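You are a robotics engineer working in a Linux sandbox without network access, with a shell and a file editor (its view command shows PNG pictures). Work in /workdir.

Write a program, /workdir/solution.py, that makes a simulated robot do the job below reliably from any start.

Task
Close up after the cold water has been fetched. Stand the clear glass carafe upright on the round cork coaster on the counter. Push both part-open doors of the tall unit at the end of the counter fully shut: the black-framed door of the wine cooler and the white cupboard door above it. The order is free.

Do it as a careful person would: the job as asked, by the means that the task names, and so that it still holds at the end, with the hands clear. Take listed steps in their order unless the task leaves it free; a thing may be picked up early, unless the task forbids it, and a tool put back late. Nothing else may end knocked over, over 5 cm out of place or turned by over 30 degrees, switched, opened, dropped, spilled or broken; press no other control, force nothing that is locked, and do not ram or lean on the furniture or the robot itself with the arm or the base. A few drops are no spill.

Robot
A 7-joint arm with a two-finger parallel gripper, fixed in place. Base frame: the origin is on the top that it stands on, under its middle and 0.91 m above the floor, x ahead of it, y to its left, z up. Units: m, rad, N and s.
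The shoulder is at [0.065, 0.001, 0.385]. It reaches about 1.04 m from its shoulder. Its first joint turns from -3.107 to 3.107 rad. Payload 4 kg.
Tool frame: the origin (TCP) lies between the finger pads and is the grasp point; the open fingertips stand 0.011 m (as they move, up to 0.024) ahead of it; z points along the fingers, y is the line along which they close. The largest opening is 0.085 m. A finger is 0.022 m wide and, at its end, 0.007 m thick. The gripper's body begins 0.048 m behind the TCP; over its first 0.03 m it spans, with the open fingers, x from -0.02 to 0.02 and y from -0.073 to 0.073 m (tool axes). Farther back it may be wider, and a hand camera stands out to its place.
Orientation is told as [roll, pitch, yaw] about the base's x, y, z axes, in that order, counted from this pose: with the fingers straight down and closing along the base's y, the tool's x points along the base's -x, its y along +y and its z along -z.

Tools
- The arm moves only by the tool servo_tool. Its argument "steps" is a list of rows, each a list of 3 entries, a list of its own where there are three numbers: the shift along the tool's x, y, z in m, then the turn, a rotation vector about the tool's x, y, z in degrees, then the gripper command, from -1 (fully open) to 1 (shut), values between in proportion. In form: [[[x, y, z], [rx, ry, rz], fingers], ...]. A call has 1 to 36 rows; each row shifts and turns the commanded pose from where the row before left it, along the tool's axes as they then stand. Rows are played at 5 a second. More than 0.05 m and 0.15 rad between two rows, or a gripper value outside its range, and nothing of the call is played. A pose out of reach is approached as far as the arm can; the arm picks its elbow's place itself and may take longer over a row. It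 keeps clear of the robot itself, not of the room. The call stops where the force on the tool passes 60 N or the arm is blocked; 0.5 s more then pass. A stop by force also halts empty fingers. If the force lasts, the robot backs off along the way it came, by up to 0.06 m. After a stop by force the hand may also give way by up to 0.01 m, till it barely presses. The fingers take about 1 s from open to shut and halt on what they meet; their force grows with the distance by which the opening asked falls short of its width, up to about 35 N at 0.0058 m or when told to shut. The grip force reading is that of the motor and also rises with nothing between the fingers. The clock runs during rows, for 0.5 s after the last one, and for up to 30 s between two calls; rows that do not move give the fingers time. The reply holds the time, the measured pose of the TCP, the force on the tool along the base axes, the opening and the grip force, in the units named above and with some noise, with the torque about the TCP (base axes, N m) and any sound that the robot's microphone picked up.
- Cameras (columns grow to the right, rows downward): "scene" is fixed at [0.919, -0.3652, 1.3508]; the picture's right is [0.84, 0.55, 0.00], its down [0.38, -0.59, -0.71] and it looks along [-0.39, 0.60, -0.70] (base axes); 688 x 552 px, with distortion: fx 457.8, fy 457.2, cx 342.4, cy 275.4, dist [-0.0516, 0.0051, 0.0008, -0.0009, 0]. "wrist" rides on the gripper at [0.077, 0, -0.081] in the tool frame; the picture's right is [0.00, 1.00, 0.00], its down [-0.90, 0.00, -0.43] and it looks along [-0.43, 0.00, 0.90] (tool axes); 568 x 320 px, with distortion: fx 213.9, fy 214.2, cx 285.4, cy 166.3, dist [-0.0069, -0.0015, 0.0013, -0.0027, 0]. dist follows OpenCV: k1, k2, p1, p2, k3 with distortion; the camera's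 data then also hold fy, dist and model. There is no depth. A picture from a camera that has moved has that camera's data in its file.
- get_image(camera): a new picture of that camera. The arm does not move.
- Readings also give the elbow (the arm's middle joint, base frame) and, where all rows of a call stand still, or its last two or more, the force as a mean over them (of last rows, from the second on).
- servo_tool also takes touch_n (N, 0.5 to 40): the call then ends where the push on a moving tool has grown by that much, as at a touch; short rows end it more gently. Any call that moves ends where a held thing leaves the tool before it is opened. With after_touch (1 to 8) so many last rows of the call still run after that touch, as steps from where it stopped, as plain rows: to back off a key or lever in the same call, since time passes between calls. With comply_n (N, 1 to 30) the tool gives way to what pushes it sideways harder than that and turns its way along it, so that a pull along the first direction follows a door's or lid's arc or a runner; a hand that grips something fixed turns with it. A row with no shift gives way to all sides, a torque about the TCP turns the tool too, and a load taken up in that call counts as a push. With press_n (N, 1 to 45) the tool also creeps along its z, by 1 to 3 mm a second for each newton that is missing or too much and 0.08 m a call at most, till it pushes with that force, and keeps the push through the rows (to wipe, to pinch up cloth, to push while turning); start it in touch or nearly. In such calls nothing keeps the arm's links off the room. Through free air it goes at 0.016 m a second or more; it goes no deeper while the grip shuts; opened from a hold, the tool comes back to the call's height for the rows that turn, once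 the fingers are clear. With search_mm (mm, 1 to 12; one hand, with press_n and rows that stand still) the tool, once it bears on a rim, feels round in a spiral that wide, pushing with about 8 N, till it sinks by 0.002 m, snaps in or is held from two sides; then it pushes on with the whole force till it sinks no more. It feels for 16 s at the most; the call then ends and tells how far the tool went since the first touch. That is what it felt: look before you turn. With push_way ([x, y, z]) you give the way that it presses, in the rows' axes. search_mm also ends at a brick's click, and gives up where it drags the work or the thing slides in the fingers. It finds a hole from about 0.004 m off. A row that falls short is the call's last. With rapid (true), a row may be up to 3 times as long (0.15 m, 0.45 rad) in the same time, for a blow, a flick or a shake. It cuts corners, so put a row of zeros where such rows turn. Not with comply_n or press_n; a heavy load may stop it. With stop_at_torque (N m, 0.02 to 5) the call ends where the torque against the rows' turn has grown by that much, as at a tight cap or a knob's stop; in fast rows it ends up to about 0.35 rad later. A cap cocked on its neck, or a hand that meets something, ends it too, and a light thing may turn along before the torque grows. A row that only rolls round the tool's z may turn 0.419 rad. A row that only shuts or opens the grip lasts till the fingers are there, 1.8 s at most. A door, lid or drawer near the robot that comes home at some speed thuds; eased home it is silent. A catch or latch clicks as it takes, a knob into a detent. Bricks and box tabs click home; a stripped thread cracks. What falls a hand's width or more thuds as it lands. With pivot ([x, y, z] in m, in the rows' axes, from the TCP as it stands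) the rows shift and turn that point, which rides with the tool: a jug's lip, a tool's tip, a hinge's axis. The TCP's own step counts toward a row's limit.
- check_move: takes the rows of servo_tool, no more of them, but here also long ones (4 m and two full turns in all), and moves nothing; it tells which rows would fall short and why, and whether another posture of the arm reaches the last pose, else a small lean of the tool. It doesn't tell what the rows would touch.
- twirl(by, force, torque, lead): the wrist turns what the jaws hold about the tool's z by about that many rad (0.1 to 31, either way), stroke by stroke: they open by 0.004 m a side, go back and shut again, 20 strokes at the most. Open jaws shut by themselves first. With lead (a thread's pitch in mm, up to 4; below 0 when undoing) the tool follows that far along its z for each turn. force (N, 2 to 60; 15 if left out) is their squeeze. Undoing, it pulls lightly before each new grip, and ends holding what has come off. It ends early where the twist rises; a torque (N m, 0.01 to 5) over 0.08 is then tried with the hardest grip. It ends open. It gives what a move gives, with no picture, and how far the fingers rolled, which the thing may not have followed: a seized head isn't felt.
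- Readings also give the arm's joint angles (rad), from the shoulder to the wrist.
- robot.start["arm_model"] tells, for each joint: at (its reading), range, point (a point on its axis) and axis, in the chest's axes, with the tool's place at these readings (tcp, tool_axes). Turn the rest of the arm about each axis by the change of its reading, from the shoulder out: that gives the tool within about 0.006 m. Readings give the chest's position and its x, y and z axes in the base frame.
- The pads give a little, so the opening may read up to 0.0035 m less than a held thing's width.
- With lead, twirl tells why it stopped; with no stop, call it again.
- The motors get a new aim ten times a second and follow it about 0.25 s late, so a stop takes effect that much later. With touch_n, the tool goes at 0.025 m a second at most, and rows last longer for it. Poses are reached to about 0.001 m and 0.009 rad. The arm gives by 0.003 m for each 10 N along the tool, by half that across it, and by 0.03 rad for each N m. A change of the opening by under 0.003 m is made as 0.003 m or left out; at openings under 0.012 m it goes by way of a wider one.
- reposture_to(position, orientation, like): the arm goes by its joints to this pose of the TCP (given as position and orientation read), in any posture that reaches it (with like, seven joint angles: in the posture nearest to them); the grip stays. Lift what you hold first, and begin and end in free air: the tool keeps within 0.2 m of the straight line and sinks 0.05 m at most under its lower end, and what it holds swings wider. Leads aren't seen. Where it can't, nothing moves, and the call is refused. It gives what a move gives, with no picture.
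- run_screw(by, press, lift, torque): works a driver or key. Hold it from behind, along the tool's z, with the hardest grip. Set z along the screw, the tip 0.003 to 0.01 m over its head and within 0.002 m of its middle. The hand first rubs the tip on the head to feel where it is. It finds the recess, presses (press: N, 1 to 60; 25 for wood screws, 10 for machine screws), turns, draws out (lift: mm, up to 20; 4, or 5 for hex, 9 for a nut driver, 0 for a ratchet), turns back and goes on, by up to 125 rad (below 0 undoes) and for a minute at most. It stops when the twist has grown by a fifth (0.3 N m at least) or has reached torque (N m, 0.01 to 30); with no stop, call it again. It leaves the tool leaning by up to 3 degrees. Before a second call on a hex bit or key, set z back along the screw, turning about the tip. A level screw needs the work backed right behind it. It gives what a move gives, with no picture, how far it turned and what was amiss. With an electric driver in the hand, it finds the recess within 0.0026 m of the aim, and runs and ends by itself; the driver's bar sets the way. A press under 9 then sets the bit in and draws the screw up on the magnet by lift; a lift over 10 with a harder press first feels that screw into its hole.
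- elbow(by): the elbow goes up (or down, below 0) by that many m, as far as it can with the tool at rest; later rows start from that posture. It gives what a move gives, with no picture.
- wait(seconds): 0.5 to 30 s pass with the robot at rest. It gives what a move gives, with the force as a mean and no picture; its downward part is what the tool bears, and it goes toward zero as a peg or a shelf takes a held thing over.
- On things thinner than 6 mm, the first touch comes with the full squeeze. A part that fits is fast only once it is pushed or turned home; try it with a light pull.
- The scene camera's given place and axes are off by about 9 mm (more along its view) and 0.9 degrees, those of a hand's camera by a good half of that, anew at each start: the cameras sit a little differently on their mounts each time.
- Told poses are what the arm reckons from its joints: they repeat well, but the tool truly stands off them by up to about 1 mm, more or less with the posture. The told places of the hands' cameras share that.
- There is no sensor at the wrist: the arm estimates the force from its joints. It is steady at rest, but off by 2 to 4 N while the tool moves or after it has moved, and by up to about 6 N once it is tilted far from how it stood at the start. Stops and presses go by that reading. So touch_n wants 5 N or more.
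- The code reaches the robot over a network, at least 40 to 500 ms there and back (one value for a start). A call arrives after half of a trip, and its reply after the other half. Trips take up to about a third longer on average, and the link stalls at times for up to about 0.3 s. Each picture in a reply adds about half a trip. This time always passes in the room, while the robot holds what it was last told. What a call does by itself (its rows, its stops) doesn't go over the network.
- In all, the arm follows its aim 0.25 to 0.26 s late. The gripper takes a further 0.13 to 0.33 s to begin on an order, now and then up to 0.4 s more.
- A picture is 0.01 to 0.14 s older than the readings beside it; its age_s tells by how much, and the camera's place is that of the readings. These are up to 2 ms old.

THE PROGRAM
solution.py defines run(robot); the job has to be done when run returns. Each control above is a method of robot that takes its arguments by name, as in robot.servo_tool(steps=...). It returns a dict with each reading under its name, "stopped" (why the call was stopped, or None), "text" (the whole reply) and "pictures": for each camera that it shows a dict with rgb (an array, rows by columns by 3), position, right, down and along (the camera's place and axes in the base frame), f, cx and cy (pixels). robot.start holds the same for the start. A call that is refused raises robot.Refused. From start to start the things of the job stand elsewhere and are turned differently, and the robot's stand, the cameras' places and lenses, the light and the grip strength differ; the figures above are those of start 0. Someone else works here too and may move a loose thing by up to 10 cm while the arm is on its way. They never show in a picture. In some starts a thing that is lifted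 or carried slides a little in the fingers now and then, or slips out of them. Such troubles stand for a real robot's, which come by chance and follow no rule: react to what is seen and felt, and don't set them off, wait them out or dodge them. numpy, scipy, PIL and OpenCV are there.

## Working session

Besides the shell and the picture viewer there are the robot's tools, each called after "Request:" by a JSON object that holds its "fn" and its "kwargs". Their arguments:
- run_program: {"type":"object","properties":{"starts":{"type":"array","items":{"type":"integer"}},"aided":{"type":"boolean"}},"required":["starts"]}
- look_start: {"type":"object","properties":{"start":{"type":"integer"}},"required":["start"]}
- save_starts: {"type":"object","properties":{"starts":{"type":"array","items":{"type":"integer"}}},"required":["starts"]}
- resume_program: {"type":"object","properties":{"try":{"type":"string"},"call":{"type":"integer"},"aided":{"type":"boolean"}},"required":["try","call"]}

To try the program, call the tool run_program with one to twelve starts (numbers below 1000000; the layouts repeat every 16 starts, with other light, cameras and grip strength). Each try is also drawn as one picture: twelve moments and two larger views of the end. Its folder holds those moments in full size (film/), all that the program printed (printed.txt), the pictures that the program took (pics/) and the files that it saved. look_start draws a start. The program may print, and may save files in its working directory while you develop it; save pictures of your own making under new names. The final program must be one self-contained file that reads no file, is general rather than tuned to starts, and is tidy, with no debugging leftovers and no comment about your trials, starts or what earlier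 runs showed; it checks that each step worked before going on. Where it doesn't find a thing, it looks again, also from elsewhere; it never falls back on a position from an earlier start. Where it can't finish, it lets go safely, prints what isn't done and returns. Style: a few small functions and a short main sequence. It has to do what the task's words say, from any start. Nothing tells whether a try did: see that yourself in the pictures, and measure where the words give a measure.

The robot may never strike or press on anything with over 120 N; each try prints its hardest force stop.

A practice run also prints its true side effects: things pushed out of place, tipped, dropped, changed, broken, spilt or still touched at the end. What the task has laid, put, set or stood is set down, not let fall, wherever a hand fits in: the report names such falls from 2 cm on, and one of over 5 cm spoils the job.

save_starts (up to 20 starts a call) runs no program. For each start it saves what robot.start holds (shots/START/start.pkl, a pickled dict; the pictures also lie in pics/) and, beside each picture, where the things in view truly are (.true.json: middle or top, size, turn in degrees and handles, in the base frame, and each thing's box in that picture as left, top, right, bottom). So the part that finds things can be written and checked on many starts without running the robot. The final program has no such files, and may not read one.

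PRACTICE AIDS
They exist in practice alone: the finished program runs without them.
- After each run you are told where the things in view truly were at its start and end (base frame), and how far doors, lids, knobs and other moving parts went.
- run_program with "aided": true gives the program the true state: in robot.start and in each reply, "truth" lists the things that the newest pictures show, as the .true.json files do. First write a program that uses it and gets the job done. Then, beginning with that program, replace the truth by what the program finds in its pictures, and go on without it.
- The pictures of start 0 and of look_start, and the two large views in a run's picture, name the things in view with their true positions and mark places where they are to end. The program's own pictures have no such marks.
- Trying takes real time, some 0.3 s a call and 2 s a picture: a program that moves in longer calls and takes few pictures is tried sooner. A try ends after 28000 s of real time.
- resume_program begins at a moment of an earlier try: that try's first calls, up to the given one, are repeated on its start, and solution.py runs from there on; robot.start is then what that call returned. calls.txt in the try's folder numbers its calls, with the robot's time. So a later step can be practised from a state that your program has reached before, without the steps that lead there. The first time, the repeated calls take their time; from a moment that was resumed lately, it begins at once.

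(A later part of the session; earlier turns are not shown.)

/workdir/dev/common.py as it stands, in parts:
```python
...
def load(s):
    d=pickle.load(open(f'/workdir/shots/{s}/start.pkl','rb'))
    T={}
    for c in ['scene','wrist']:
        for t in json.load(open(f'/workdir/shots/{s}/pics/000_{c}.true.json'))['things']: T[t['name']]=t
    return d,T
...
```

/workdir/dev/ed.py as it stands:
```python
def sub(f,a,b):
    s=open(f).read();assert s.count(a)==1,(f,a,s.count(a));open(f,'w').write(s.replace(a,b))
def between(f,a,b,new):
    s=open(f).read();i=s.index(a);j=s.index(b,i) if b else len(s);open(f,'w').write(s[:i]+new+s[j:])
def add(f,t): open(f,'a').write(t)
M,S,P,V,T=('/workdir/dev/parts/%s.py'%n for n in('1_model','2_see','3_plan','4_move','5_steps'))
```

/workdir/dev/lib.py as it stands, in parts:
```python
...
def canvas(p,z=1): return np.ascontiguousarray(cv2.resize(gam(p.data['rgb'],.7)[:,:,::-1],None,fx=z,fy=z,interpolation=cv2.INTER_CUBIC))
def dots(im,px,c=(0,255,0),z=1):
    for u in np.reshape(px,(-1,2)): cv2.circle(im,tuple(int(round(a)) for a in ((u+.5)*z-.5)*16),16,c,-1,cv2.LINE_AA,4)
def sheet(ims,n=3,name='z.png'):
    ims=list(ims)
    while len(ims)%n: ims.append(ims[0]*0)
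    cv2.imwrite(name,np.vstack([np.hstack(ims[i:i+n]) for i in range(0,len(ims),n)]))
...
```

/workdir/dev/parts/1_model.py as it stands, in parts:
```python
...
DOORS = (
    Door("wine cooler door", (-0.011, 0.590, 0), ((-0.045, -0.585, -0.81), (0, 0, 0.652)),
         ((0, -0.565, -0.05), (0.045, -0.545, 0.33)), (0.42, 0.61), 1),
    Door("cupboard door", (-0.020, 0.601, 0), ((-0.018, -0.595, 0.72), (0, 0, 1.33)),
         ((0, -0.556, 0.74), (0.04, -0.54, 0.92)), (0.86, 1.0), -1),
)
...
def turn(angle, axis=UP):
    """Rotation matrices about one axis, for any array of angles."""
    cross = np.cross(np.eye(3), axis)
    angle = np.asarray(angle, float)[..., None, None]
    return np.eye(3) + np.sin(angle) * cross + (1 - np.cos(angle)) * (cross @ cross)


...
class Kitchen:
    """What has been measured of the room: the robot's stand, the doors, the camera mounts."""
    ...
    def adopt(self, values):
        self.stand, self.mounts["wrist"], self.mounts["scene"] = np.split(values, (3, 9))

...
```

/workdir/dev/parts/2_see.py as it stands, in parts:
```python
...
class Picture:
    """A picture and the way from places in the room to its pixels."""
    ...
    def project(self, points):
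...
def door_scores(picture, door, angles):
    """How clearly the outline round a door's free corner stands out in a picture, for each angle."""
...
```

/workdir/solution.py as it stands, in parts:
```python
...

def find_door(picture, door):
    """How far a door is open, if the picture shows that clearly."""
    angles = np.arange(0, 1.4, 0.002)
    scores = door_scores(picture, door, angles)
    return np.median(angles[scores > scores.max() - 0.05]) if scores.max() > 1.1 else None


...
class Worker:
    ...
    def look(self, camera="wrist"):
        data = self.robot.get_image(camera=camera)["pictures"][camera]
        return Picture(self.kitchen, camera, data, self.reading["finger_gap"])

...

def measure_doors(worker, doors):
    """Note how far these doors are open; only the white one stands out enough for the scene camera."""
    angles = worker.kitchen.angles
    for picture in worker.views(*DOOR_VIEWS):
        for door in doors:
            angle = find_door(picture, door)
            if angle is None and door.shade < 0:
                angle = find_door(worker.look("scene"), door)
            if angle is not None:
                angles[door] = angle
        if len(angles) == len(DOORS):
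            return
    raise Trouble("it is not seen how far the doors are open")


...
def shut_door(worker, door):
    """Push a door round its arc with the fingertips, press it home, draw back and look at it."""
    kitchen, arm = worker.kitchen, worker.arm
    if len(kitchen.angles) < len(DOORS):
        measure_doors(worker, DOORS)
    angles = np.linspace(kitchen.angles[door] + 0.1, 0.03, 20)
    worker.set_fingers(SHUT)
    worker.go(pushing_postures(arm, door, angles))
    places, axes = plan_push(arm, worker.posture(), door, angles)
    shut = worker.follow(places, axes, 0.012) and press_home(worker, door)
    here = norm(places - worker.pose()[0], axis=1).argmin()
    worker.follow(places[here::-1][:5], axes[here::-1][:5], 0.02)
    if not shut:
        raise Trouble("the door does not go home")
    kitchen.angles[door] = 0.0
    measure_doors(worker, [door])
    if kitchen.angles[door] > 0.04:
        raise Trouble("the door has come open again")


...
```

View /workdir/dev/z.png

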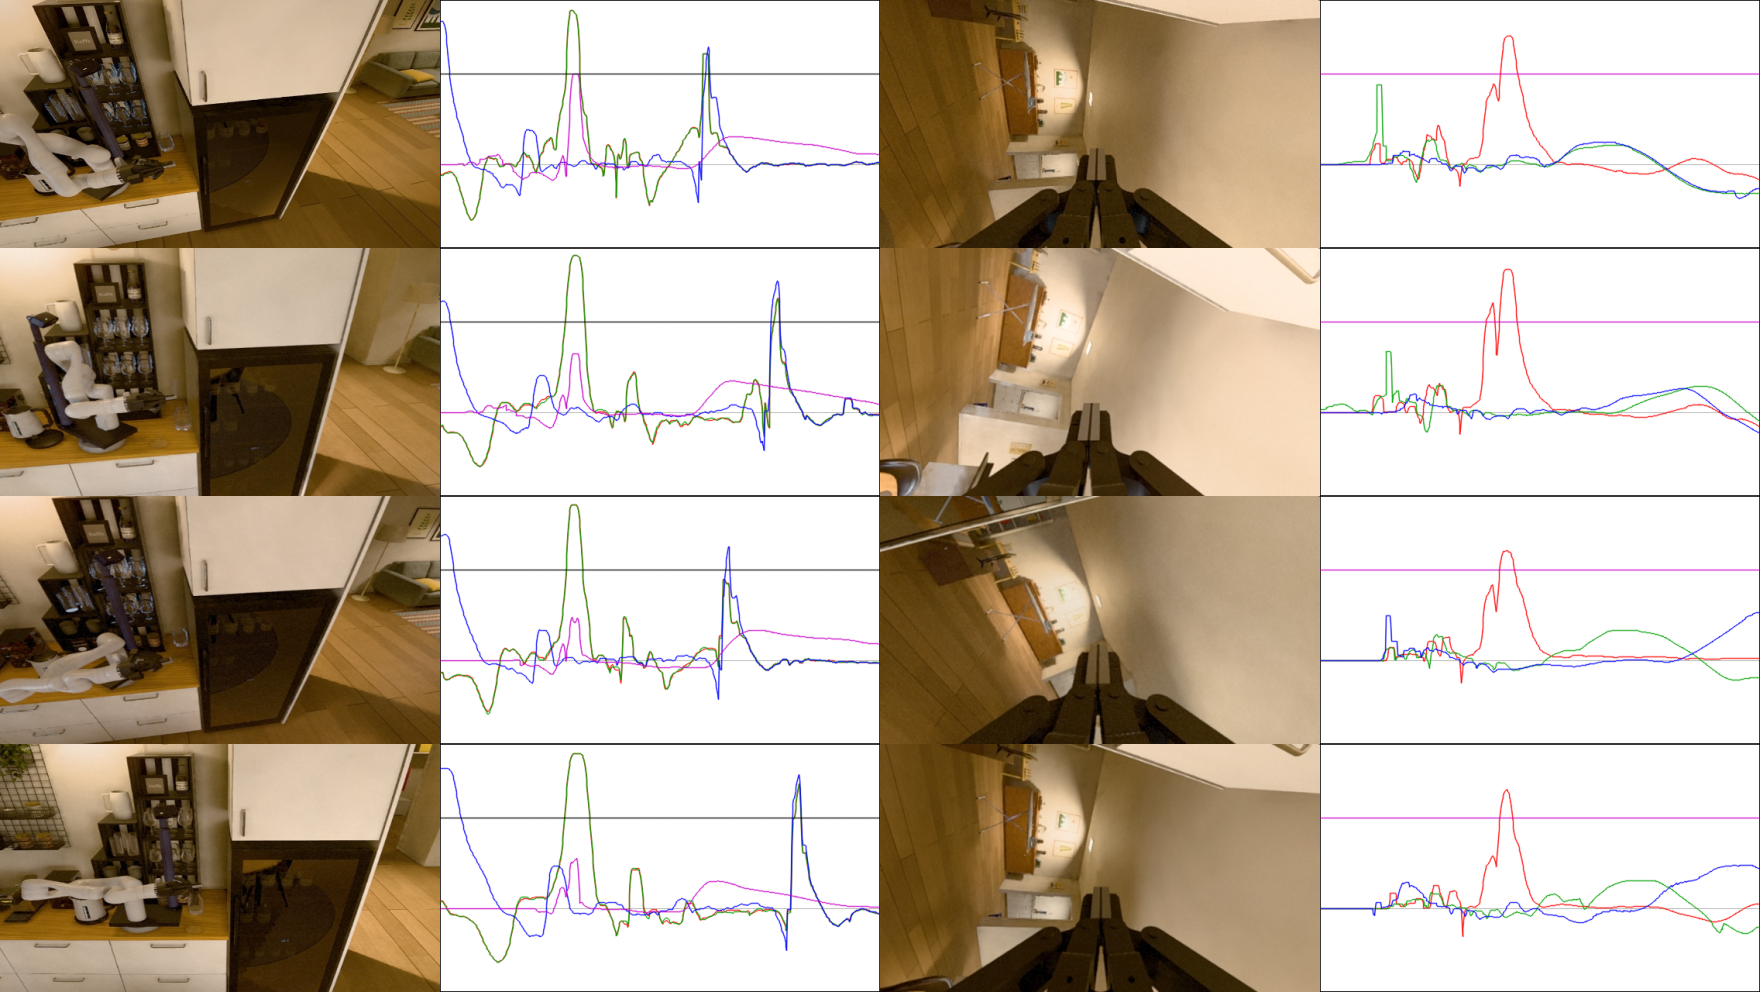

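```bash
cd /workdir/dev; export OMP_NUM_THREADS=1; cat > e5.py <<'E'
from ed import *
sub(S,'def find_door(picture, door):','def find_door(picture, door, widest):')
sub(S,'np.arange(0, 1.4, 0.002)','np.arange(0, widest, 0.002)')
sub(T,'def measure_doors(worker, doors):','def measure_doors(worker, doors, widest=1.4):')
sub(T,'find_door(picture, door)','find_door(picture, door, widest)')
sub(T,'find_door(worker.look("scene"), door)','find_door(worker.look("scene"), door, widest)')
sub(T,'measure_doors(worker, [door])','measure_doors(worker, [door], angles[0])')
E
python e5.py; cat parts/*.py tail_spy.py > ../solution.py
```

```text
(no output)
```

Request:
{"fn": "run_program", "kwargs": {"starts": [115,116,117,118,119,120,121,122,123,124,125,126]}}

```text
start 115: the program ran to its end; ended at 426 s after 144 calls; force stops 0; side effects: none; picture: runs/022_start115/film.png
truly, at the start (base frame, m): soda carafe middle [0.074, 0.429, 0.093], turned -122.0 degrees; cork coaster middle [0.199, 0.078, 0.004], turned 26.0 degrees; high cupboard door middle [0.731, 0.382, 1.025], turned to 25.0 degrees (shut 0.0, open 100.0); wine cooler door middle [0.775, 0.358, -0.079], turned to 35.0 degrees (shut 0.0, open 105.0)
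truly, at the end (base frame, m): soda carafe middle [0.201, 0.074, 0.1], turned -152.0 degrees; cork coaster middle [0.199, 0.078, 0.004], turned 26.0 degrees; high cupboard door middle [0.625, 0.454, 1.025], turned to -0.0 degrees (shut 0.0, open 100.0); wine cooler door middle [0.623, 0.446, -0.079], turned to -0.0 degrees (shut 0.0, open 105.0); wine glass middle [-0.014, 0.361, 0.392], turned 45.0 degrees; wine glass middle [-0.074, 0.301, 0.392], turned 45.0 degrees; wine glass middle [-0.134, 0.24, 0.392], turned 45.0 degrees; wine glass middle [-0.081, 0.428, 0.392], turned 45.0 degrees; wine glass middle [-0.141, 0.368, 0.392], turned 45.0 degrees; caddy lid middle [-0.035, 0.39, 0.109], turned 45.0 degrees; caddy lid middle [-0.098, 0.298, 0.109], turned 45.0 degrees; wine glass middle [-0.202, 0.308, 0.392], turned 45.0 degrees; wine glass middle [-0.014, 0.361, 0.682], turned 45.0 degrees; latte glass middle [-0.212, 0.156, 0.512], turned 45.0 degrees; rooibos caddy middle [-0.035, 0.39, 0.063], turned 45.0 degrees; rosehip caddy middle [-0.098, 0.298, 0.063], turned 45.0 degrees
truly, parts that move: high cupboard door turns from 0 (shut) to 100 (open) degrees: 25 at the start, -0 to 25 on the way, -0 at the end; wine cooler door turns from 0 (shut) to 105 (open) degrees: 35 at the start, -0 to 35 on the way, -0 at the end; kettle switch turns from 0 (shut) to 14 (open) degrees: 0 at the start, 0 to 0 on the way, 0 at the end; kettle lid turns from 0 (shut) to 82 (open) degrees: -0 at the start, -0 to -0 on the way, -0 at the end
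clock 425.5 cpu 86

start 116: the program ran to its end; ended at 680 s after 211 calls; force stops 0; side effects: none; picture: runs/022_start116/film.png
truly, at the start (base frame, m): soda carafe middle [0.344, -0.228, 0.093], turned -9.0 degrees; cork coaster middle [0.147, -0.243, 0.004], turned 115.0 degrees; high cupboard door middle [0.382, -0.731, 1.025], turned to 25.0 degrees (shut 0.0, open 100.0); wine cooler door middle [0.358, -0.775, -0.079], turned to 35.0 degrees (shut 0.0, open 105.0); red wine bottle middle [0.446, -0.345, 0.412], turned -41.0 degrees; wine glass middle [0.361, 0.014, 0.392], turned -45.0 degrees; wine glass middle [0.301, 0.074, 0.392], turned -45.0 degrees; white wine bottle middle [0.516, -0.414, 0.412], turned -35.0 degrees; wine glass middle [0.361, 0.014, 0.682], turned -45.0 degrees; white wine bottle middle [0.58, -0.346, 0.412], turned -39.0 degrees; wine glass middle [0.428, 0.081, 0.392], turned -45.0 degrees; wine glass middle [0.301, 0.074, 0.682], turned -45.0 degrees; wine glass middle [0.24, 0.134, 0.392], turned -45.0 degrees; wine glass middle [0.368, 0.141, 0.392], turned -45.0 degrees; white wine bottle middle [0.65, -0.28, 0.412], turned -43.0 degrees; wine glass middle [0.424, -0.342, 0.826], turned -55.0 degrees
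truly, at the end (base frame, m): soda carafe middle [0.145, -0.245, 0.1], turned -99.0 degrees; cork coaster middle [0.147, -0.243, 0.004], turned 115.0 degrees; high cupboard door middle [0.454, -0.625, 1.025], turned to -0.0 degrees (shut 0.0, open 100.0); wine cooler door middle [0.446, -0.623, -0.079], turned to -0.0 degrees (shut 0.0, open 105.0); wine glass middle [0.361, 0.014, 0.392], turned -45.0 degrees; wine glass middle [0.301, 0.074, 0.392], turned -45.0 degrees; wine glass middle [0.24, 0.134, 0.392], turned -45.0 degrees; wine glass middle [0.428, 0.081, 0.392], turned -45.0 degrees; wine glass middle [0.368, 0.141, 0.392], turned -45.0 degrees
truly, parts that move: high cupboard door turns from 0 (shut) to 100 (open) degrees: 25 at the start, -0 to 25 on the way, -0 at the end; wine cooler door turns from 0 (shut) to 105 (open) degrees: 35 at the start, -0 to 35 on the way, -0 at the end
! shut_door the door has come open again
! shut_door the door has come open again
! shut_door the door has come open again
! shut_door the door has come open again
Not done: shutting the cupboard door (the door has come open again).
! carry the carafe slipped
clock 679.9 cpu 142

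start 117: the program ran to its end; ended at 384 s after 127 calls; force stops 0; side effects: none; picture: runs/022_start117/film.png
truly, at the start (base frame, m): soda carafe middle [-0.176, 0.41, 0.093], turned -117.0 degrees; cork coaster middle [0.024, 0.26, 0.004], turned -65.0 degrees; high cupboard door middle [0.247, 0.787, 1.025], turned to 25.0 degrees (shut 0.0, open 100.0); wine cooler door middle [0.295, 0.801, -0.079], turned to 35.0 degrees (shut 0.0, open 105.0)
truly, at the end (base frame, m): soda carafe middle [0.024, 0.263, 0.1], turned -59.0 degrees; cork coaster middle [0.024, 0.26, 0.004], turned -65.0 degrees; high cupboard door middle [0.121, 0.763, 1.025], turned to -0.0 degrees (shut 0.0, open 100.0); wine cooler door middle [0.126, 0.756, -0.079], turned to -0.0 degrees (shut 0.0, open 105.0); wine glass middle [-0.265, 0.245, 0.392], turned 90.0 degrees; wine glass middle [-0.265, 0.16, 0.392], turned 90.0 degrees; wine glass middle [-0.265, 0.075, 0.392], turned 90.0 degrees; wine glass middle [-0.36, 0.245, 0.392], turned 90.0 degrees; wine glass middle [-0.36, 0.16, 0.392], turned 90.0 degrees
truly, parts that move: high cupboard door turns from 0 (shut) to 100 (open) degrees: 25 at the start, -0 to 25 on the way, -0 at the end; wine cooler door turns from 0 (shut) to 105 (open) degrees: 35 at the start, -0 to 35 on the way, -0 at the end; kettle lid turns from 0 (shut) to 82 (open) degrees: -0 at the start, -0 to -0 on the way, -0 at the end; top capsule drawer slides from 0 (shut) to 120 (open) mm: 0 at the start, 0 to 0 on the way, 0 at the end
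clock 383.5 cpu 75

start 118: the program ran to its end; ended at 303 s after 108 calls; force stops 0; side effects: none; picture: runs/022_start118/film.png
truly, at the start (base frame, m): soda carafe middle [0.456, -0.083, 0.093], turned -46.0 degrees; cork coaster middle [0.209, -0.262, 0.004], turned 137.0 degrees; high cupboard door middle [0.382, -0.731, 1.025], turned to 25.0 degrees (shut 0.0, open 100.0); wine cooler door middle [0.358, -0.775, -0.079], turned to 35.0 degrees (shut 0.0, open 105.0); wine glass middle [0.361, 0.014, 0.392], turned -45.0 degrees; wine glass middle [0.301, 0.074, 0.392], turned -45.0 degrees; wine glass middle [0.361, 0.014, 0.682], turned -45.0 degrees; wine glass middle [0.428, 0.081, 0.392], turned -45.0 degrees; wine glass middle [0.301, 0.074, 0.682], turned -45.0 degrees; wine glass middle [0.24, 0.134, 0.392], turned -45.0 degrees; wine glass middle [0.368, 0.141, 0.392], turned -45.0 degrees; wine glass middle [0.428, 0.081, 0.682], turned -45.0 degrees; wine glass middle [0.24, 0.134, 0.682], turned -45.0 degrees; wine glass middle [0.368, 0.141, 0.682], turned -45.0 degrees; wine glass middle [0.308, 0.202, 0.392], turned -45.0 degrees; latte glass middle [0.156, 0.212, 0.512], turned -45.0 degrees
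truly, at the end (base frame, m): soda carafe middle [0.209, -0.261, 0.1], turned -70.0 degrees; cork coaster middle [0.209, -0.262, 0.004], turned 137.0 degrees; high cupboard door middle [0.454, -0.625, 1.025], turned to -0.0 degrees (shut 0.0, open 100.0); wine cooler door middle [0.446, -0.623, -0.079], turned to -0.0 degrees (shut 0.0, open 105.0); wine glass middle [0.361, 0.014, 0.392], turned -45.0 degrees; wine glass middle [0.301, 0.074, 0.392], turned -45.0 degrees; wine glass middle [0.24, 0.134, 0.392], turned -45.0 degrees; wine glass middle [0.428, 0.081, 0.392], turned -45.0 degrees; wine glass middle [0.368, 0.141, 0.392], turned -45.0 degrees
truly, parts that move: high cupboard door turns from 0 (shut) to 100 (open) degrees: 25 at the start, -0 to 25 on the way, -0 at the end; wine cooler door turns from 0 (shut) to 105 (open) degrees: 35 at the start, -0 to 35 on the way, -0 at the end
clock 302.7 cpu 65

start 119: the program ran to its end; ended at 463 s after 161 calls; force stops 0; side effects: none; picture: runs/022_start119/film.png
truly, at the start (base frame, m): soda carafe middle [0.043, 0.453, 0.093], turned -58.0 degrees; cork coaster middle [0.149, 0.301, 0.004], turned 32.0 degrees; high cupboard door middle [0.695, 0.346, 1.025], turned to 25.0 degrees (shut 0.0, open 100.0); wine cooler door middle [0.74, 0.322, -0.079], turned to 35.0 degrees (shut 0.0, open 105.0)
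truly, at the end (base frame, m): soda carafe middle [0.15, 0.297, 0.1], turned -73.0 degrees; cork coaster middle [0.149, 0.301, 0.004], turned 32.0 degrees; high cupboard door middle [0.59, 0.418, 1.025], turned to -0.0 degrees (shut 0.0, open 100.0); wine cooler door middle [0.588, 0.41, -0.079], turned to -0.0 degrees (shut 0.0, open 105.0); wine glass middle [-0.049, 0.325, 0.392], turned 45.0 degrees; wine glass middle [-0.11, 0.265, 0.392], turned 45.0 degrees; wine glass middle [-0.17, 0.205, 0.392], turned 45.0 degrees; wine glass middle [-0.117, 0.392, 0.392], turned 45.0 degrees; wine glass middle [-0.177, 0.332, 0.392], turned 45.0 degrees; caddy lid middle [-0.079, 0.345, 0.109], turned 45.0 degrees; caddy lid middle [-0.143, 0.253, 0.109], turned 45.0 degrees; wine glass middle [-0.049, 0.325, 0.682], turned 45.0 degrees
truly, parts that move: high cupboard door turns from 0 (shut) to 100 (open) degrees: 25 at the start, -0 to 25 on the way, -0 at the end; wine cooler door turns from 0 (shut) to 105 (open) degrees: 35 at the start, -0 to 35 on the way, -0 at the end
clock 462.8 cpu 80

start 120: the program ran to its end; ended at 404 s after 134 calls; force stops 0; side effects: none; picture: runs/022_start120/film.png
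truly, at the start (base frame, m): soda carafe middle [0.069, 0.268, 0.093], turned -45.0 degrees; cork coaster middle [0.323, 0.166, 0.004], turned -49.0 degrees; high cupboard door middle [0.731, 0.382, 1.025], turned to 25.0 degrees (shut 0.0, open 100.0); wine cooler door middle [0.775, 0.358, -0.079], turned to 35.0 degrees (shut 0.0, open 105.0)
truly, at the end (base frame, m): soda carafe middle [0.325, 0.165, 0.1], turned -30.0 degrees; cork coaster middle [0.323, 0.166, 0.004], turned -49.0 degrees; high cupboard door middle [0.625, 0.454, 1.025], turned to -0.0 degrees (shut 0.0, open 100.0); wine cooler door middle [0.623, 0.446, -0.079], turned to -0.0 degrees (shut 0.0, open 105.0); wine glass middle [-0.014, 0.361, 0.392], turned 45.0 degrees; wine glass middle [-0.074, 0.301, 0.392], turned 45.0 degrees; wine glass middle [-0.134, 0.24, 0.392], turned 45.0 degrees
truly, parts that move: high cupboard door turns from 0 (shut) to 100 (open) degrees: 25 at the start, -0 to 25 on the way, -0 at the end; wine cooler door turns from 0 (shut) to 105 (open) degrees: 35 at the start, -0 to 35 on the way, -0 at the end
clock 403.0 cpu 81

start 121: the program ran to its end; ended at 283 s after 98 calls; force stops 0; side effects: none; picture: runs/022_start121/film.png
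truly, at the start (base frame, m): soda carafe middle [0.197, 0.183, 0.093], turned 149.0 degrees; cork coaster middle [0.238, 0.076, 0.004], turned 40.0 degrees; high cupboard door middle [0.731, 0.382, 1.025], turned to 25.0 degrees (shut 0.0, open 100.0); wine cooler door middle [0.775, 0.358, -0.079], turned to 35.0 degrees (shut 0.0, open 105.0)
truly, at the end (base frame, m): soda carafe middle [0.239, 0.079, 0.1], turned 108.0 degrees; cork coaster middle [0.238, 0.076, 0.004], turned 40.0 degrees; high cupboard door middle [0.625, 0.454, 1.025], turned to -0.0 degrees (shut 0.0, open 100.0); wine cooler door middle [0.623, 0.446, -0.079], turned to -0.0 degrees (shut 0.0, open 105.0); wine glass middle [-0.014, 0.361, 0.392], turned 45.0 degrees; wine glass middle [-0.074, 0.301, 0.392], turned 45.0 degrees; wine glass middle [-0.134, 0.24, 0.392], turned 45.0 degrees; wine glass middle [-0.081, 0.428, 0.392], turned 45.0 degrees; wine glass middle [-0.141, 0.368, 0.392], turned 45.0 degrees
truly, parts that move: high cupboard door turns from 0 (shut) to 100 (open) degrees: 25 at the start, -0 to 25 on the way, -0 at the end; wine cooler door turns from 0 (shut) to 105 (open) degrees: 35 at the start, -0 to 35 on the way, -0 at the end
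clock 282.5 cpu 57

start 122: the program ran to its end; ended at 337 s after 121 calls; force stops 0; side effects: none; picture: runs/022_start122/film.png
truly, at the start (base frame, m): soda carafe middle [0.243, -0.11, 0.093], turned -39.0 degrees; cork coaster middle [0.117, -0.228, 0.004], turned 178.0 degrees; high cupboard door middle [0.382, -0.731, 1.025], turned to 25.0 degrees (shut 0.0, open 100.0); wine cooler door middle [0.358, -0.775, -0.079], turned to 35.0 degrees (shut 0.0, open 105.0); red wine bottle middle [0.446, -0.345, 0.412], turned -41.0 degrees; wine glass middle [0.361, 0.014, 0.392], turned -45.0 degrees; wine glass middle [0.301, 0.074, 0.392], turned -45.0 degrees; white wine bottle middle [0.516, -0.414, 0.412], turned -35.0 degrees; wine glass middle [0.361, 0.014, 0.682], turned -45.0 degrees; white wine bottle middle [0.58, -0.346, 0.412], turned -39.0 degrees; wine glass middle [0.428, 0.081, 0.392], turned -45.0 degrees; wine glass middle [0.301, 0.074, 0.682], turned -45.0 degrees; wine glass middle [0.24, 0.134, 0.392], turned -45.0 degrees; wine glass middle [0.368, 0.141, 0.392], turned -45.0 degrees; white wine bottle middle [0.65, -0.28, 0.412], turned -43.0 degrees; wine glass middle [0.424, -0.342, 0.826], turned -55.0 degrees
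truly, at the end (base frame, m): soda carafe middle [0.117, -0.227, 0.1], turned -38.0 degrees; cork coaster middle [0.117, -0.228, 0.004], turned 178.0 degrees; high cupboard door middle [0.454, -0.625, 1.025], turned to -0.0 degrees (shut 0.0, open 100.0); wine cooler door middle [0.446, -0.623, -0.079], turned to -0.0 degrees (shut 0.0, open 105.0); wine glass middle [0.361, 0.014, 0.392], turned -45.0 degrees; wine glass middle [0.301, 0.074, 0.392], turned -45.0 degrees; wine glass middle [0.24, 0.134, 0.392], turned -45.0 degrees; caddy lid middle [0.332, 0.049, 0.109], turned -45.0 degrees; wine glass middle [0.428, 0.081, 0.392], turned -45.0 degrees; caddy lid middle [0.24, 0.113, 0.109], turned -45.0 degrees; wine glass middle [0.368, 0.141, 0.392], turned -45.0 degrees; rooibos caddy middle [0.332, 0.049, 0.063], turned -45.0 degrees; wine glass middle [0.308, 0.202, 0.392], turned -45.0 degrees; rosehip caddy middle [0.24, 0.113, 0.063], turned -45.0 degrees
truly, parts that move: high cupboard door turns from 0 (shut) to 100 (open) degrees: 25 at the start, -0 to 25 on the way, -0 at the end; wine cooler door turns from 0 (shut) to 105 (open) degrees: 35 at the start, -0 to 35 on the way, -0 at the end; upper right coffee drawer slides from 0 (shut) to 403 (open) mm: 0 at the start, 0 to 0 on the way, 0 at the end
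clock 336.7 cpu 70

start 123: the program ran to its end; ended at 341 s after 118 calls; force stops 0; side effects: none; picture: runs/022_start123/film.png
truly, at the start (base frame, m): soda carafe middle [-0.118, 0.282, 0.093], turned 55.0 degrees; cork coaster middle [0.077, 0.283, 0.004], turned -101.0 degrees; high cupboard door middle [0.247, 0.787, 1.025], turned to 25.0 degrees (shut 0.0, open 100.0); wine cooler door middle [0.295, 0.801, -0.079], turned to 35.0 degrees (shut 0.0, open 105.0)
truly, at the end (base frame, m): soda carafe middle [0.08, 0.281, 0.1], turned 54.0 degrees; cork coaster middle [0.077, 0.283, 0.004], turned -101.0 degrees; high cupboard door middle [0.121, 0.763, 1.025], turned to -0.0 degrees (shut 0.0, open 100.0); wine cooler door middle [0.126, 0.756, -0.079], turned to -0.0 degrees (shut 0.0, open 105.0); wine glass middle [-0.265, 0.245, 0.392], turned 90.0 degrees; wine glass middle [-0.265, 0.16, 0.392], turned 90.0 degrees; wine glass middle [-0.265, 0.075, 0.392], turned 90.0 degrees; wine glass middle [-0.36, 0.245, 0.392], turned 90.0 degrees; caddy lid middle [-0.256, 0.2, 0.109], turned 90.0 degrees; wine glass middle [-0.36, 0.16, 0.392], turned 90.0 degrees; caddy lid middle [-0.236, 0.09, 0.109], turned 90.0 degrees; wine glass middle [-0.265, 0.245, 0.682], turned 90.0 degrees; latte glass middle [-0.26, -0.04, 0.512], turned 90.0 degrees; wine glass middle [-0.36, 0.075, 0.392], turned 90.0 degrees; wine glass middle [-0.265, 0.16, 0.682], turned 90.0 degrees
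truly, parts that move: high cupboard door turns from 0 (shut) to 100 (open) degrees: 25 at the start, -0 to 25 on the way, -0 at the end; wine cooler door turns from 0 (shut) to 105 (open) degrees: 35 at the start, -0 to 35 on the way, -0 at the end; kettle lid turns from 0 (shut) to 82 (open) degrees: -0 at the start, -0 to -0 on the way, -0 at the end; kettle switch turns from 0 (shut) to 14 (open) degrees: 0 at the start, 0 to 0 on the way, 0 at the end; upper right coffee drawer slides from 0 (shut) to 403 (open) mm: 0 at the start, 0 to 0 on the way, 0 at the end; capsule lid turns from 0 (shut) to 100 (open) degrees: -0 at the start, -0 to -0 on the way, -0 at the end
clock 341.0 cpu 79

start 124: the program ran to its end; ended at 574 s after 189 calls; force stops 0; side effects: none; picture: runs/022_start124/film.png
truly, at the start (base frame, m): soda carafe middle [-0.14, 0.257, 0.093], turned -13.0 degrees; cork coaster middle [0.102, 0.209, 0.004], turned -141.0 degrees; high cupboard door middle [0.247, 0.737, 1.025], turned to 25.0 degrees (shut 0.0, open 100.0); wine cooler door middle [0.295, 0.751, -0.079], turned to 35.0 degrees (shut 0.0, open 105.0)
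truly, at the end (base frame, m): soda carafe middle [0.105, 0.261, 0.1], turned -43.0 degrees; cork coaster middle [0.101, 0.25, 0.004], turned -141.0 degrees; high cupboard door middle [0.121, 0.713, 1.025], turned to -0.0 degrees (shut 0.0, open 100.0); wine cooler door middle [0.126, 0.706, -0.079], turned to -0.0 degrees (shut 0.0, open 105.0); wine glass middle [-0.265, 0.195, 0.392], turned 90.0 degrees; wine glass middle [-0.265, 0.11, 0.392], turned 90.0 degrees; wine glass middle [-0.265, 0.025, 0.392], turned 90.0 degrees; caddy lid middle [-0.26, 0.15, 0.109], turned 90.0 degrees; wine glass middle [-0.36, 0.195, 0.392], turned 90.0 degrees; caddy lid middle [-0.24, 0.04, 0.109], turned 90.0 degrees; wine glass middle [-0.36, 0.11, 0.392], turned 90.0 degrees
truly, parts that move: high cupboard door turns from 0 (shut) to 100 (open) degrees: 25 at the start, -0 to 25 on the way, -0 at the end; wine cooler door turns from 0 (shut) to 105 (open) degrees: 35 at the start, -0 to 35 on the way, -0 at the end; kettle lid turns from 0 (shut) to 82 (open) degrees: -0 at the start, -0 to -0 on the way, -0 at the end; top capsule drawer slides from 0 (shut) to 120 (open) mm: 0 at the start, 0 to 0 on the way, 0 at the end; upper right coffee drawer slides from 0 (shut) to 403 (open) mm: 0 at the start, 0 to 0 on the way, 0 at the end; kettle switch turns from 0 (shut) to 14 (open) degrees: 0 at the start, 0 to 0 on the way, 0 at the end
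! shut_door the door has come open again
clock 573.9 cpu 118

start 125: the program ran to its end; ended at 519 s after 163 calls; force stops 0; side effects: none; picture: runs/022_start125/film.png
truly, at the start (base frame, m): soda carafe middle [0.151, 0.387, 0.093], turned -164.0 degrees; cork coaster middle [0.191, 0.185, 0.004], turned -12.0 degrees; high cupboard door middle [0.731, 0.382, 1.025], turned to 25.0 degrees (shut 0.0, open 100.0); wine cooler door middle [0.775, 0.358, -0.079], turned to 35.0 degrees (shut 0.0, open 105.0)
truly, at the end (base frame, m): soda carafe middle [0.193, 0.186, 0.1], turned -122.0 degrees; cork coaster middle [0.191, 0.185, 0.004], turned -12.0 degrees; high cupboard door middle [0.625, 0.454, 1.025], turned to -0.0 degrees (shut 0.0, open 100.0); wine cooler door middle [0.623, 0.446, -0.079], turned to -0.0 degrees (shut 0.0, open 105.0); wine glass middle [-0.014, 0.361, 0.392], turned 45.0 degrees; wine glass middle [-0.074, 0.301, 0.392], turned 45.0 degrees; wine glass middle [-0.134, 0.24, 0.392], turned 45.0 degrees; wine glass middle [-0.081, 0.428, 0.392], turned 45.0 degrees
truly, parts that move: high cupboard door turns from 0 (shut) to 100 (open) degrees: 25 at the start, -0 to 25 on the way, -0 at the end; wine cooler door turns from 0 (shut) to 105 (open) degrees: 35 at the start, -0 to 35 on the way, -0 at the end
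! shut_door the door has come open again
! shut_door the door has come open again
! shut_door the door has come open again
! shut_door the door has come open again
Not done: shutting the cupboard door (the door has come open again).
clock 518.9 cpu 108

start 126: the program ran to its end; ended at 319 s after 112 calls; force stops 0; side effects: none; picture: runs/022_start126/film.png
truly, at the start (base frame, m): soda carafe middle [0.295, -0.08, 0.093], turned 98.0 degrees; cork coaster middle [0.146, -0.238, 0.004], turned -56.0 degrees; high cupboard door middle [0.382, -0.731, 1.025], turned to 25.0 degrees (shut 0.0, open 100.0); wine cooler door middle [0.358, -0.775, -0.079], turned to 35.0 degrees (shut 0.0, open 105.0); wine glass middle [0.361, 0.014, 0.392], turned -45.0 degrees; wine glass middle [0.301, 0.074, 0.392], turned -45.0 degrees; white wine bottle middle [0.516, -0.414, 0.412], turned -35.0 degrees; wine glass middle [0.361, 0.014, 0.682], turned -45.0 degrees; wine glass middle [0.428, 0.081, 0.392], turned -45.0 degrees; wine glass middle [0.301, 0.074, 0.682], turned -45.0 degrees; wine glass middle [0.24, 0.134, 0.392], turned -45.0 degrees; wine glass middle [0.368, 0.141, 0.392], turned -45.0 degrees; wine glass middle [0.428, 0.081, 0.682], turned -45.0 degrees; wine glass middle [0.361, -0.406, 0.826], turned -33.0 degrees; wine glass middle [0.24, 0.134, 0.682], turned -45.0 degrees; pear soda bottle middle [0.586, -0.485, 0.362], turned -33.0 degrees
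truly, at the end (base frame, m): soda carafe middle [0.144, -0.239, 0.1], turned 101.0 degrees; cork coaster middle [0.146, -0.238, 0.004], turned -56.0 degrees; high cupboard door middle [0.454, -0.625, 1.025], turned to -0.0 degrees (shut 0.0, open 100.0); wine cooler door middle [0.446, -0.623, -0.079], turned to -0.0 degrees (shut 0.0, open 105.0); wine glass middle [0.361, 0.014, 0.392], turned -45.0 degrees; wine glass middle [0.301, 0.074, 0.392], turned -45.0 degrees; wine glass middle [0.24, 0.134, 0.392], turned -45.0 degrees; wine glass middle [0.428, 0.081, 0.392], turned -45.0 degrees; wine glass middle [0.368, 0.141, 0.392], turned -45.0 degrees; caddy lid middle [0.378, 0.095, 0.109], turned -45.0 degrees; wine glass middle [0.308, 0.202, 0.392], turned -45.0 degrees; wine glass middle [0.361, 0.014, 0.682], turned -45.0 degrees; caddy lid middle [0.286, 0.159, 0.109], turned -45.0 degrees; latte glass middle [0.156, 0.212, 0.512], turned -45.0 degrees; wine glass middle [0.301, 0.074, 0.682], turned -45.0 degrees
truly, parts that move: high cupboard door turns from 0 (shut) to 100 (open) degrees: 25 at the start, 0 to 25 on the way, -0 at the end; wine cooler door turns from 0 (shut) to 105 (open) degrees: 35 at the start, -0 to 35 on the way, -0 at the end
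clock 318.6 cpu 64
```

```bash
cd /workdir/dev; export OMP_NUM_THREADS=1; python notes.py 022
```

```text
022_start115 L3 n176 st[0 1 -2] d34.1 d- d25.0 home1 d- home1 d- d1.1 C[-402 -101]1.01 o[-63 -261]0.74 P[-400 -99]0.78 P[-400 -98]0.89 let_go C[-210 -133]0.87 o[-64 -260]0.72 P[-209 -133]1.01 P[-212 -133]0.82 let_go C[-61 -262]0.93 o0.07? C[-60 -261]0.73 o0.06? C[-60 -262]0.81 o0.13? | minroom 0.005 hover t426
022_start116 L4 n150 st[1 0 1] d34.3 d- d25.7 home0 d- home0 d- d15.3 <<shut_door: the door has come open again>> home-1 d- d15.2 <<shut_door: the door has come open again>> r70(16s) home0 d- d9.8 <<shut_door: the door has come open again>> home0 d- d3.4 <<shut_door: the door has come open again>> C[-232 -52]0.84 o[-78 -183]0.72 P[-233 -51]0.93 P[-232 -53]0.88 <<carry: the carafe slipped>> let_go C[-210 -50]0.94 o[-78 -182]0.79 P[-212 -51]0.87 P[-210 -52]0.91 let_go C[-78 -181]1.06 o0.12? C[-78 -181]1.18 o0.13? C[-78 -181]1.15 o0.25? | minroom 0.008 shut_door t680
022_start117 L5 n215 st[1 -2 0] d34.4 d- d24.5 home2 d- home2 d- d0.3 C[-328 -47]0.72 o[-123 -196]0.60 P[-324 -50]0.50 P[-323 -50]0.55 let_go C[-127 -194]1.05 o0.16? C[-126 -195]1.19 o0.12? C[-127 -194]1.24 o0.22? | minroom 0.012 shut_door t384
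022_start118 L6 n143 st[0 4 3] d34.0 d- d24.8 home-1 d- home0 d- d0.6 C[-416 -77]0.70 o[-112 -124]0.67 P[-411 -73]0.79 P[-412 -73]0.64 let_go C[-113 -125]1.10 o0.34? C[-113 -125]0.98 o0.25? C[-113 -125]1.21 o0.29? | minroom 0.009 carry t303
022_start119 L7 n142 st[0 1 -1] d34.1 d- d24.5 home0 d- home0 d- d0.5 C[-430 -56]0.78 o[-255 -89]0.56 r233 P[-439 -55]1.14 P[-440 -54]1.01 let_go C[-256 -90]0.90 o0.26? C[-252 -89]0.83 o0.25? C[-255 -90]1.32 o0.24? | minroom 0.004 hover t463
022_start120 L8 n176 st[1 3 -3] d34.0 d- d24.9 home2 d- home3 d- d1.0 C[-295 -218]0.72 o[-36 -111]0.67 P[-293 -219]0.52 P[-291 -217]0.52 let_go C[-268 -152]0.71 o[-36 -111]0.69 P[-267 -151]1.31 P[-266 -151]1.33 let_go C[-36 -109]0.92 o0.15? C[-37 -109]0.95 o0.13? C[-37 -109]0.93 o0.20? | minroom 0.010 press_home t403
022_start121 L9 n159 st[0 -2 3] d33.8 d- d24.7 home-1 d- home-1 d- d0.5 C[-142 -190]0.87 o[-37 -234]0.58 P[-142 -189]1.38 P[-142 -189]1.48 let_go C[-38 -234]0.79 o0.04? C[-37 -234]0.87 o0.02? C[-37 -233]0.84 o0.23? | minroom 0.009 press_home t282
022_start122 L10 n200 st[1 -1 -5] d35.6 d- d24.5 r203 home4 d- home4 d- d0.7 C[-248 -209]0.90 o[-70 -215]0.77 P[-243 -207]1.10 P[-243 -208]0.90 let_go C[-71 -215]1.20 o0.15? C[-72 -214]1.27 o0.23? C[-72 -214]1.13 o0.10? | minroom 0.007 press_home t337
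022_start123 L11 n193 r212 st[2 -3 -3] d35.6 d- d24.5 home3 d- home4 d- d0.6 C[-266 -173]0.72 o[-72 -173]0.81 r55(10s) P[-270 -173]1.23 P[-270 -173]1.14 let_go C[-70 -173]1.02 o0.24? C[-69 -175]1.36 o0.25? C[-71 -173]1.07 o0.08? | minroom 0.007 press_home t341
022_start124 L12 n203 r251(6s) st[0 0 -5] d34.1 d- d25.0 home2 d12.3 <<shut_door: the door has come open again>> home2 d- home2 d- d1.3 C[-291 -147]0.67 o[-45 -196]0.50 draw_coaster C[-292 -147]0.64 o[-48 -155]0.56 P[-290 -147]1.17 P[-290 -147]1.12 let_go C[-263 -93]0.89 o[-47 -155]0.63 P[-264 -94]1.17 P[-264 -94]1.22 let_go C[-46 -146]1.06 o0.17? C[-47 -145]1.31 o0.18? C[-46 -145]1.13 o0.22? | minroom 0.012 shut_door t574
022_start125 L13 n165 st[1 0 4] d33.6 d- d25.6 home0 d- home0 d- d2.8 <<shut_door: the door has come open again>> home-1 d- d2.8 <<shut_door: the door has come open again>> home-1 d- d2.8 <<shut_door: the door has come open again>> home0 d- d2.8 <<shut_door: the door has come open again>> C[-325 -72]0.76 o[-147 -190]0.67 P[-318 -75]1.50 P[-318 -75]1.43 let_go C[-148 -187]0.96 o0.22? C[-145 -187]0.94 o0.23? C[-145 -187]1.06 o0.16? | minroom 0.009 shut_door t519
022_start126 L14 n155 st[1 -2 1] d34.4 d- d24.8 home1 d- home0 d- d0.9 C[-302 -194]0.75 o[-82 -188]0.68 P[-301 -193]1.03 P[-301 -193]0.91 let_go C[-83 -187]1.18 o0.07? C[-84 -187]1.19 o0.29? C[-83 -187]1.40 o0.22? | minroom 0.010 shut_door t319
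```

```bash
cd /workdir/dev; export OMP_NUM_THREADS=1; rm -f z.png; cat > t7.py <<'E'
from lib import *
ims=[];A=np.arange(0,.7,.002)
for r in sorted(glob.glob('../runs/02[12]*')):
    st,log=pickle.load(open(r+'/log.pkl','rb'));N=pickle.load(open(r+'/notes.pkl','rb'))
    def pic(i,c):
        k=Kitchen();k.adopt([n for n in N if n[0]>i][0][2]);return Picture(k,c,log[i][3]['pictures'][c],0)
    S=[pic(i,'scene') for i,(t,n,kw,o) in enumerate(log) if n=='get_image' and kw['camera']=='scene' and t=='measure_doors']
    W=[pic(i,'wrist') for i,(t,n,kw,o) in enumerate(log) if n=='get_image' and kw['camera']=='wrist' and t=='measure_doors']
    s=[door_scores(p,DOORS[1],A) for p in S];w=[door_scores(p,DOORS[0],A) for p in W]
    print(r[8:],'white',*['%.2f/%.2f'%(x[:35].max(),x[50:].max()) for x in s],'cooler',*['%.2f'%x.max() for x in w],[(t[:5],o['heard']) for t,n,kw,o in log if 'heard' in o])
    if r[-3:] in('116','125'):
        p=S[1];im=canvas(p);d=DOORS[1]
        for a,c in((0,(0,255,0)),(A[s[1].argmax()],(0,0,255))):
            L=np.vstack([np.linspace((0,-.595,.72),(0,-.595,.97),20),np.linspace((0,-.595,.72),(0,-.195,.72),20)]);dots(im,p.project(d.hinge+L@turn(a).T),c)
        ims+=[im]
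sheet(ims,2)
E
python t7.py
```

```text
021_start114 white -0.09/1.87 1.74/0.41 cooler 1.55 0.52 0.19 [('shut_', 'click'), ('shut_', 'click')]
021_start20 white -0.16/1.91 1.35/0.45 cooler 1.73 0.40 0.23 [('shut_', 'click'), ('shut_', 'click')]
021_start23 white -0.15/1.89 1.53/0.37 cooler 1.32 0.31 0.28 [('shut_', 'click'), ('shut_', 'click')]
021_start27 white 0.07/1.88 1.71/0.65 cooler 1.45 0.22 0.30 [('shut_', 'click'), ('shut_', 'click')]
022_start115 white 0.52/1.63 1.53/1.07 cooler 1.62 0.46 0.25 [('shut_', 'click'), ('shut_', 'click')]
022_start116 white 0.31/1.84 1.17/1.18 1.15/1.16 1.18/1.18 1.18/1.18 cooler 1.31 0.25 0.70 0.24 0.27 0.19 [('shut_', 'click'), ('shut_', 'click')]
022_start117 white -0.05/1.80 1.78/0.41 cooler 1.24 0.49 0.67 [('shut_', 'click'), ('shut_', 'click')]
022_start118 white 0.31/1.72 1.52/0.95 cooler 1.36 0.33 0.55 [('shut_', 'click'), ('shut_', 'click')]
022_start119 white 0.05/1.94 1.63/0.87 cooler 1.73 0.74 0.68 [('shut_', 'click'), ('shut_', 'click')]
022_start120 white 0.17/1.96 1.65/1.18 cooler 1.47 0.83 0.71 [('shut_', 'click'), ('shut_', 'click')]
022_start121 white 0.33/1.37 1.43/1.21 cooler 1.71 0.27 0.22 [('shut_', 'click'), ('shut_', 'click')]
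022_start122 white -0.02/1.91 1.72/0.47 cooler 1.68 0.36 0.75 [('shut_', 'click'), ('shut_', 'click')]
022_start123 white -0.08/1.87 1.47/0.44 cooler 1.43 0.54 0.48 [('shut_', 'click'), ('shut_', 'click')]
022_start124 white 0.06/1.87 1.72/0.44 cooler 1.58 1.19 0.51 0.26 [('shut_', 'click'), ('shut_', 'click')]
022_start125 white 0.37/1.80 1.55/1.33 1.55/1.33 1.54/1.33 1.55/1.33 cooler 1.73 0.42 0.30 0.49 0.28 0.20 [('shut_', 'click'), ('shut_', 'click')]
022_start126 white 0.18/1.83 1.61/0.87 cooler 1.76 0.29 0.51 [('shut_', 'click'), ('shut_', 'click')]
```

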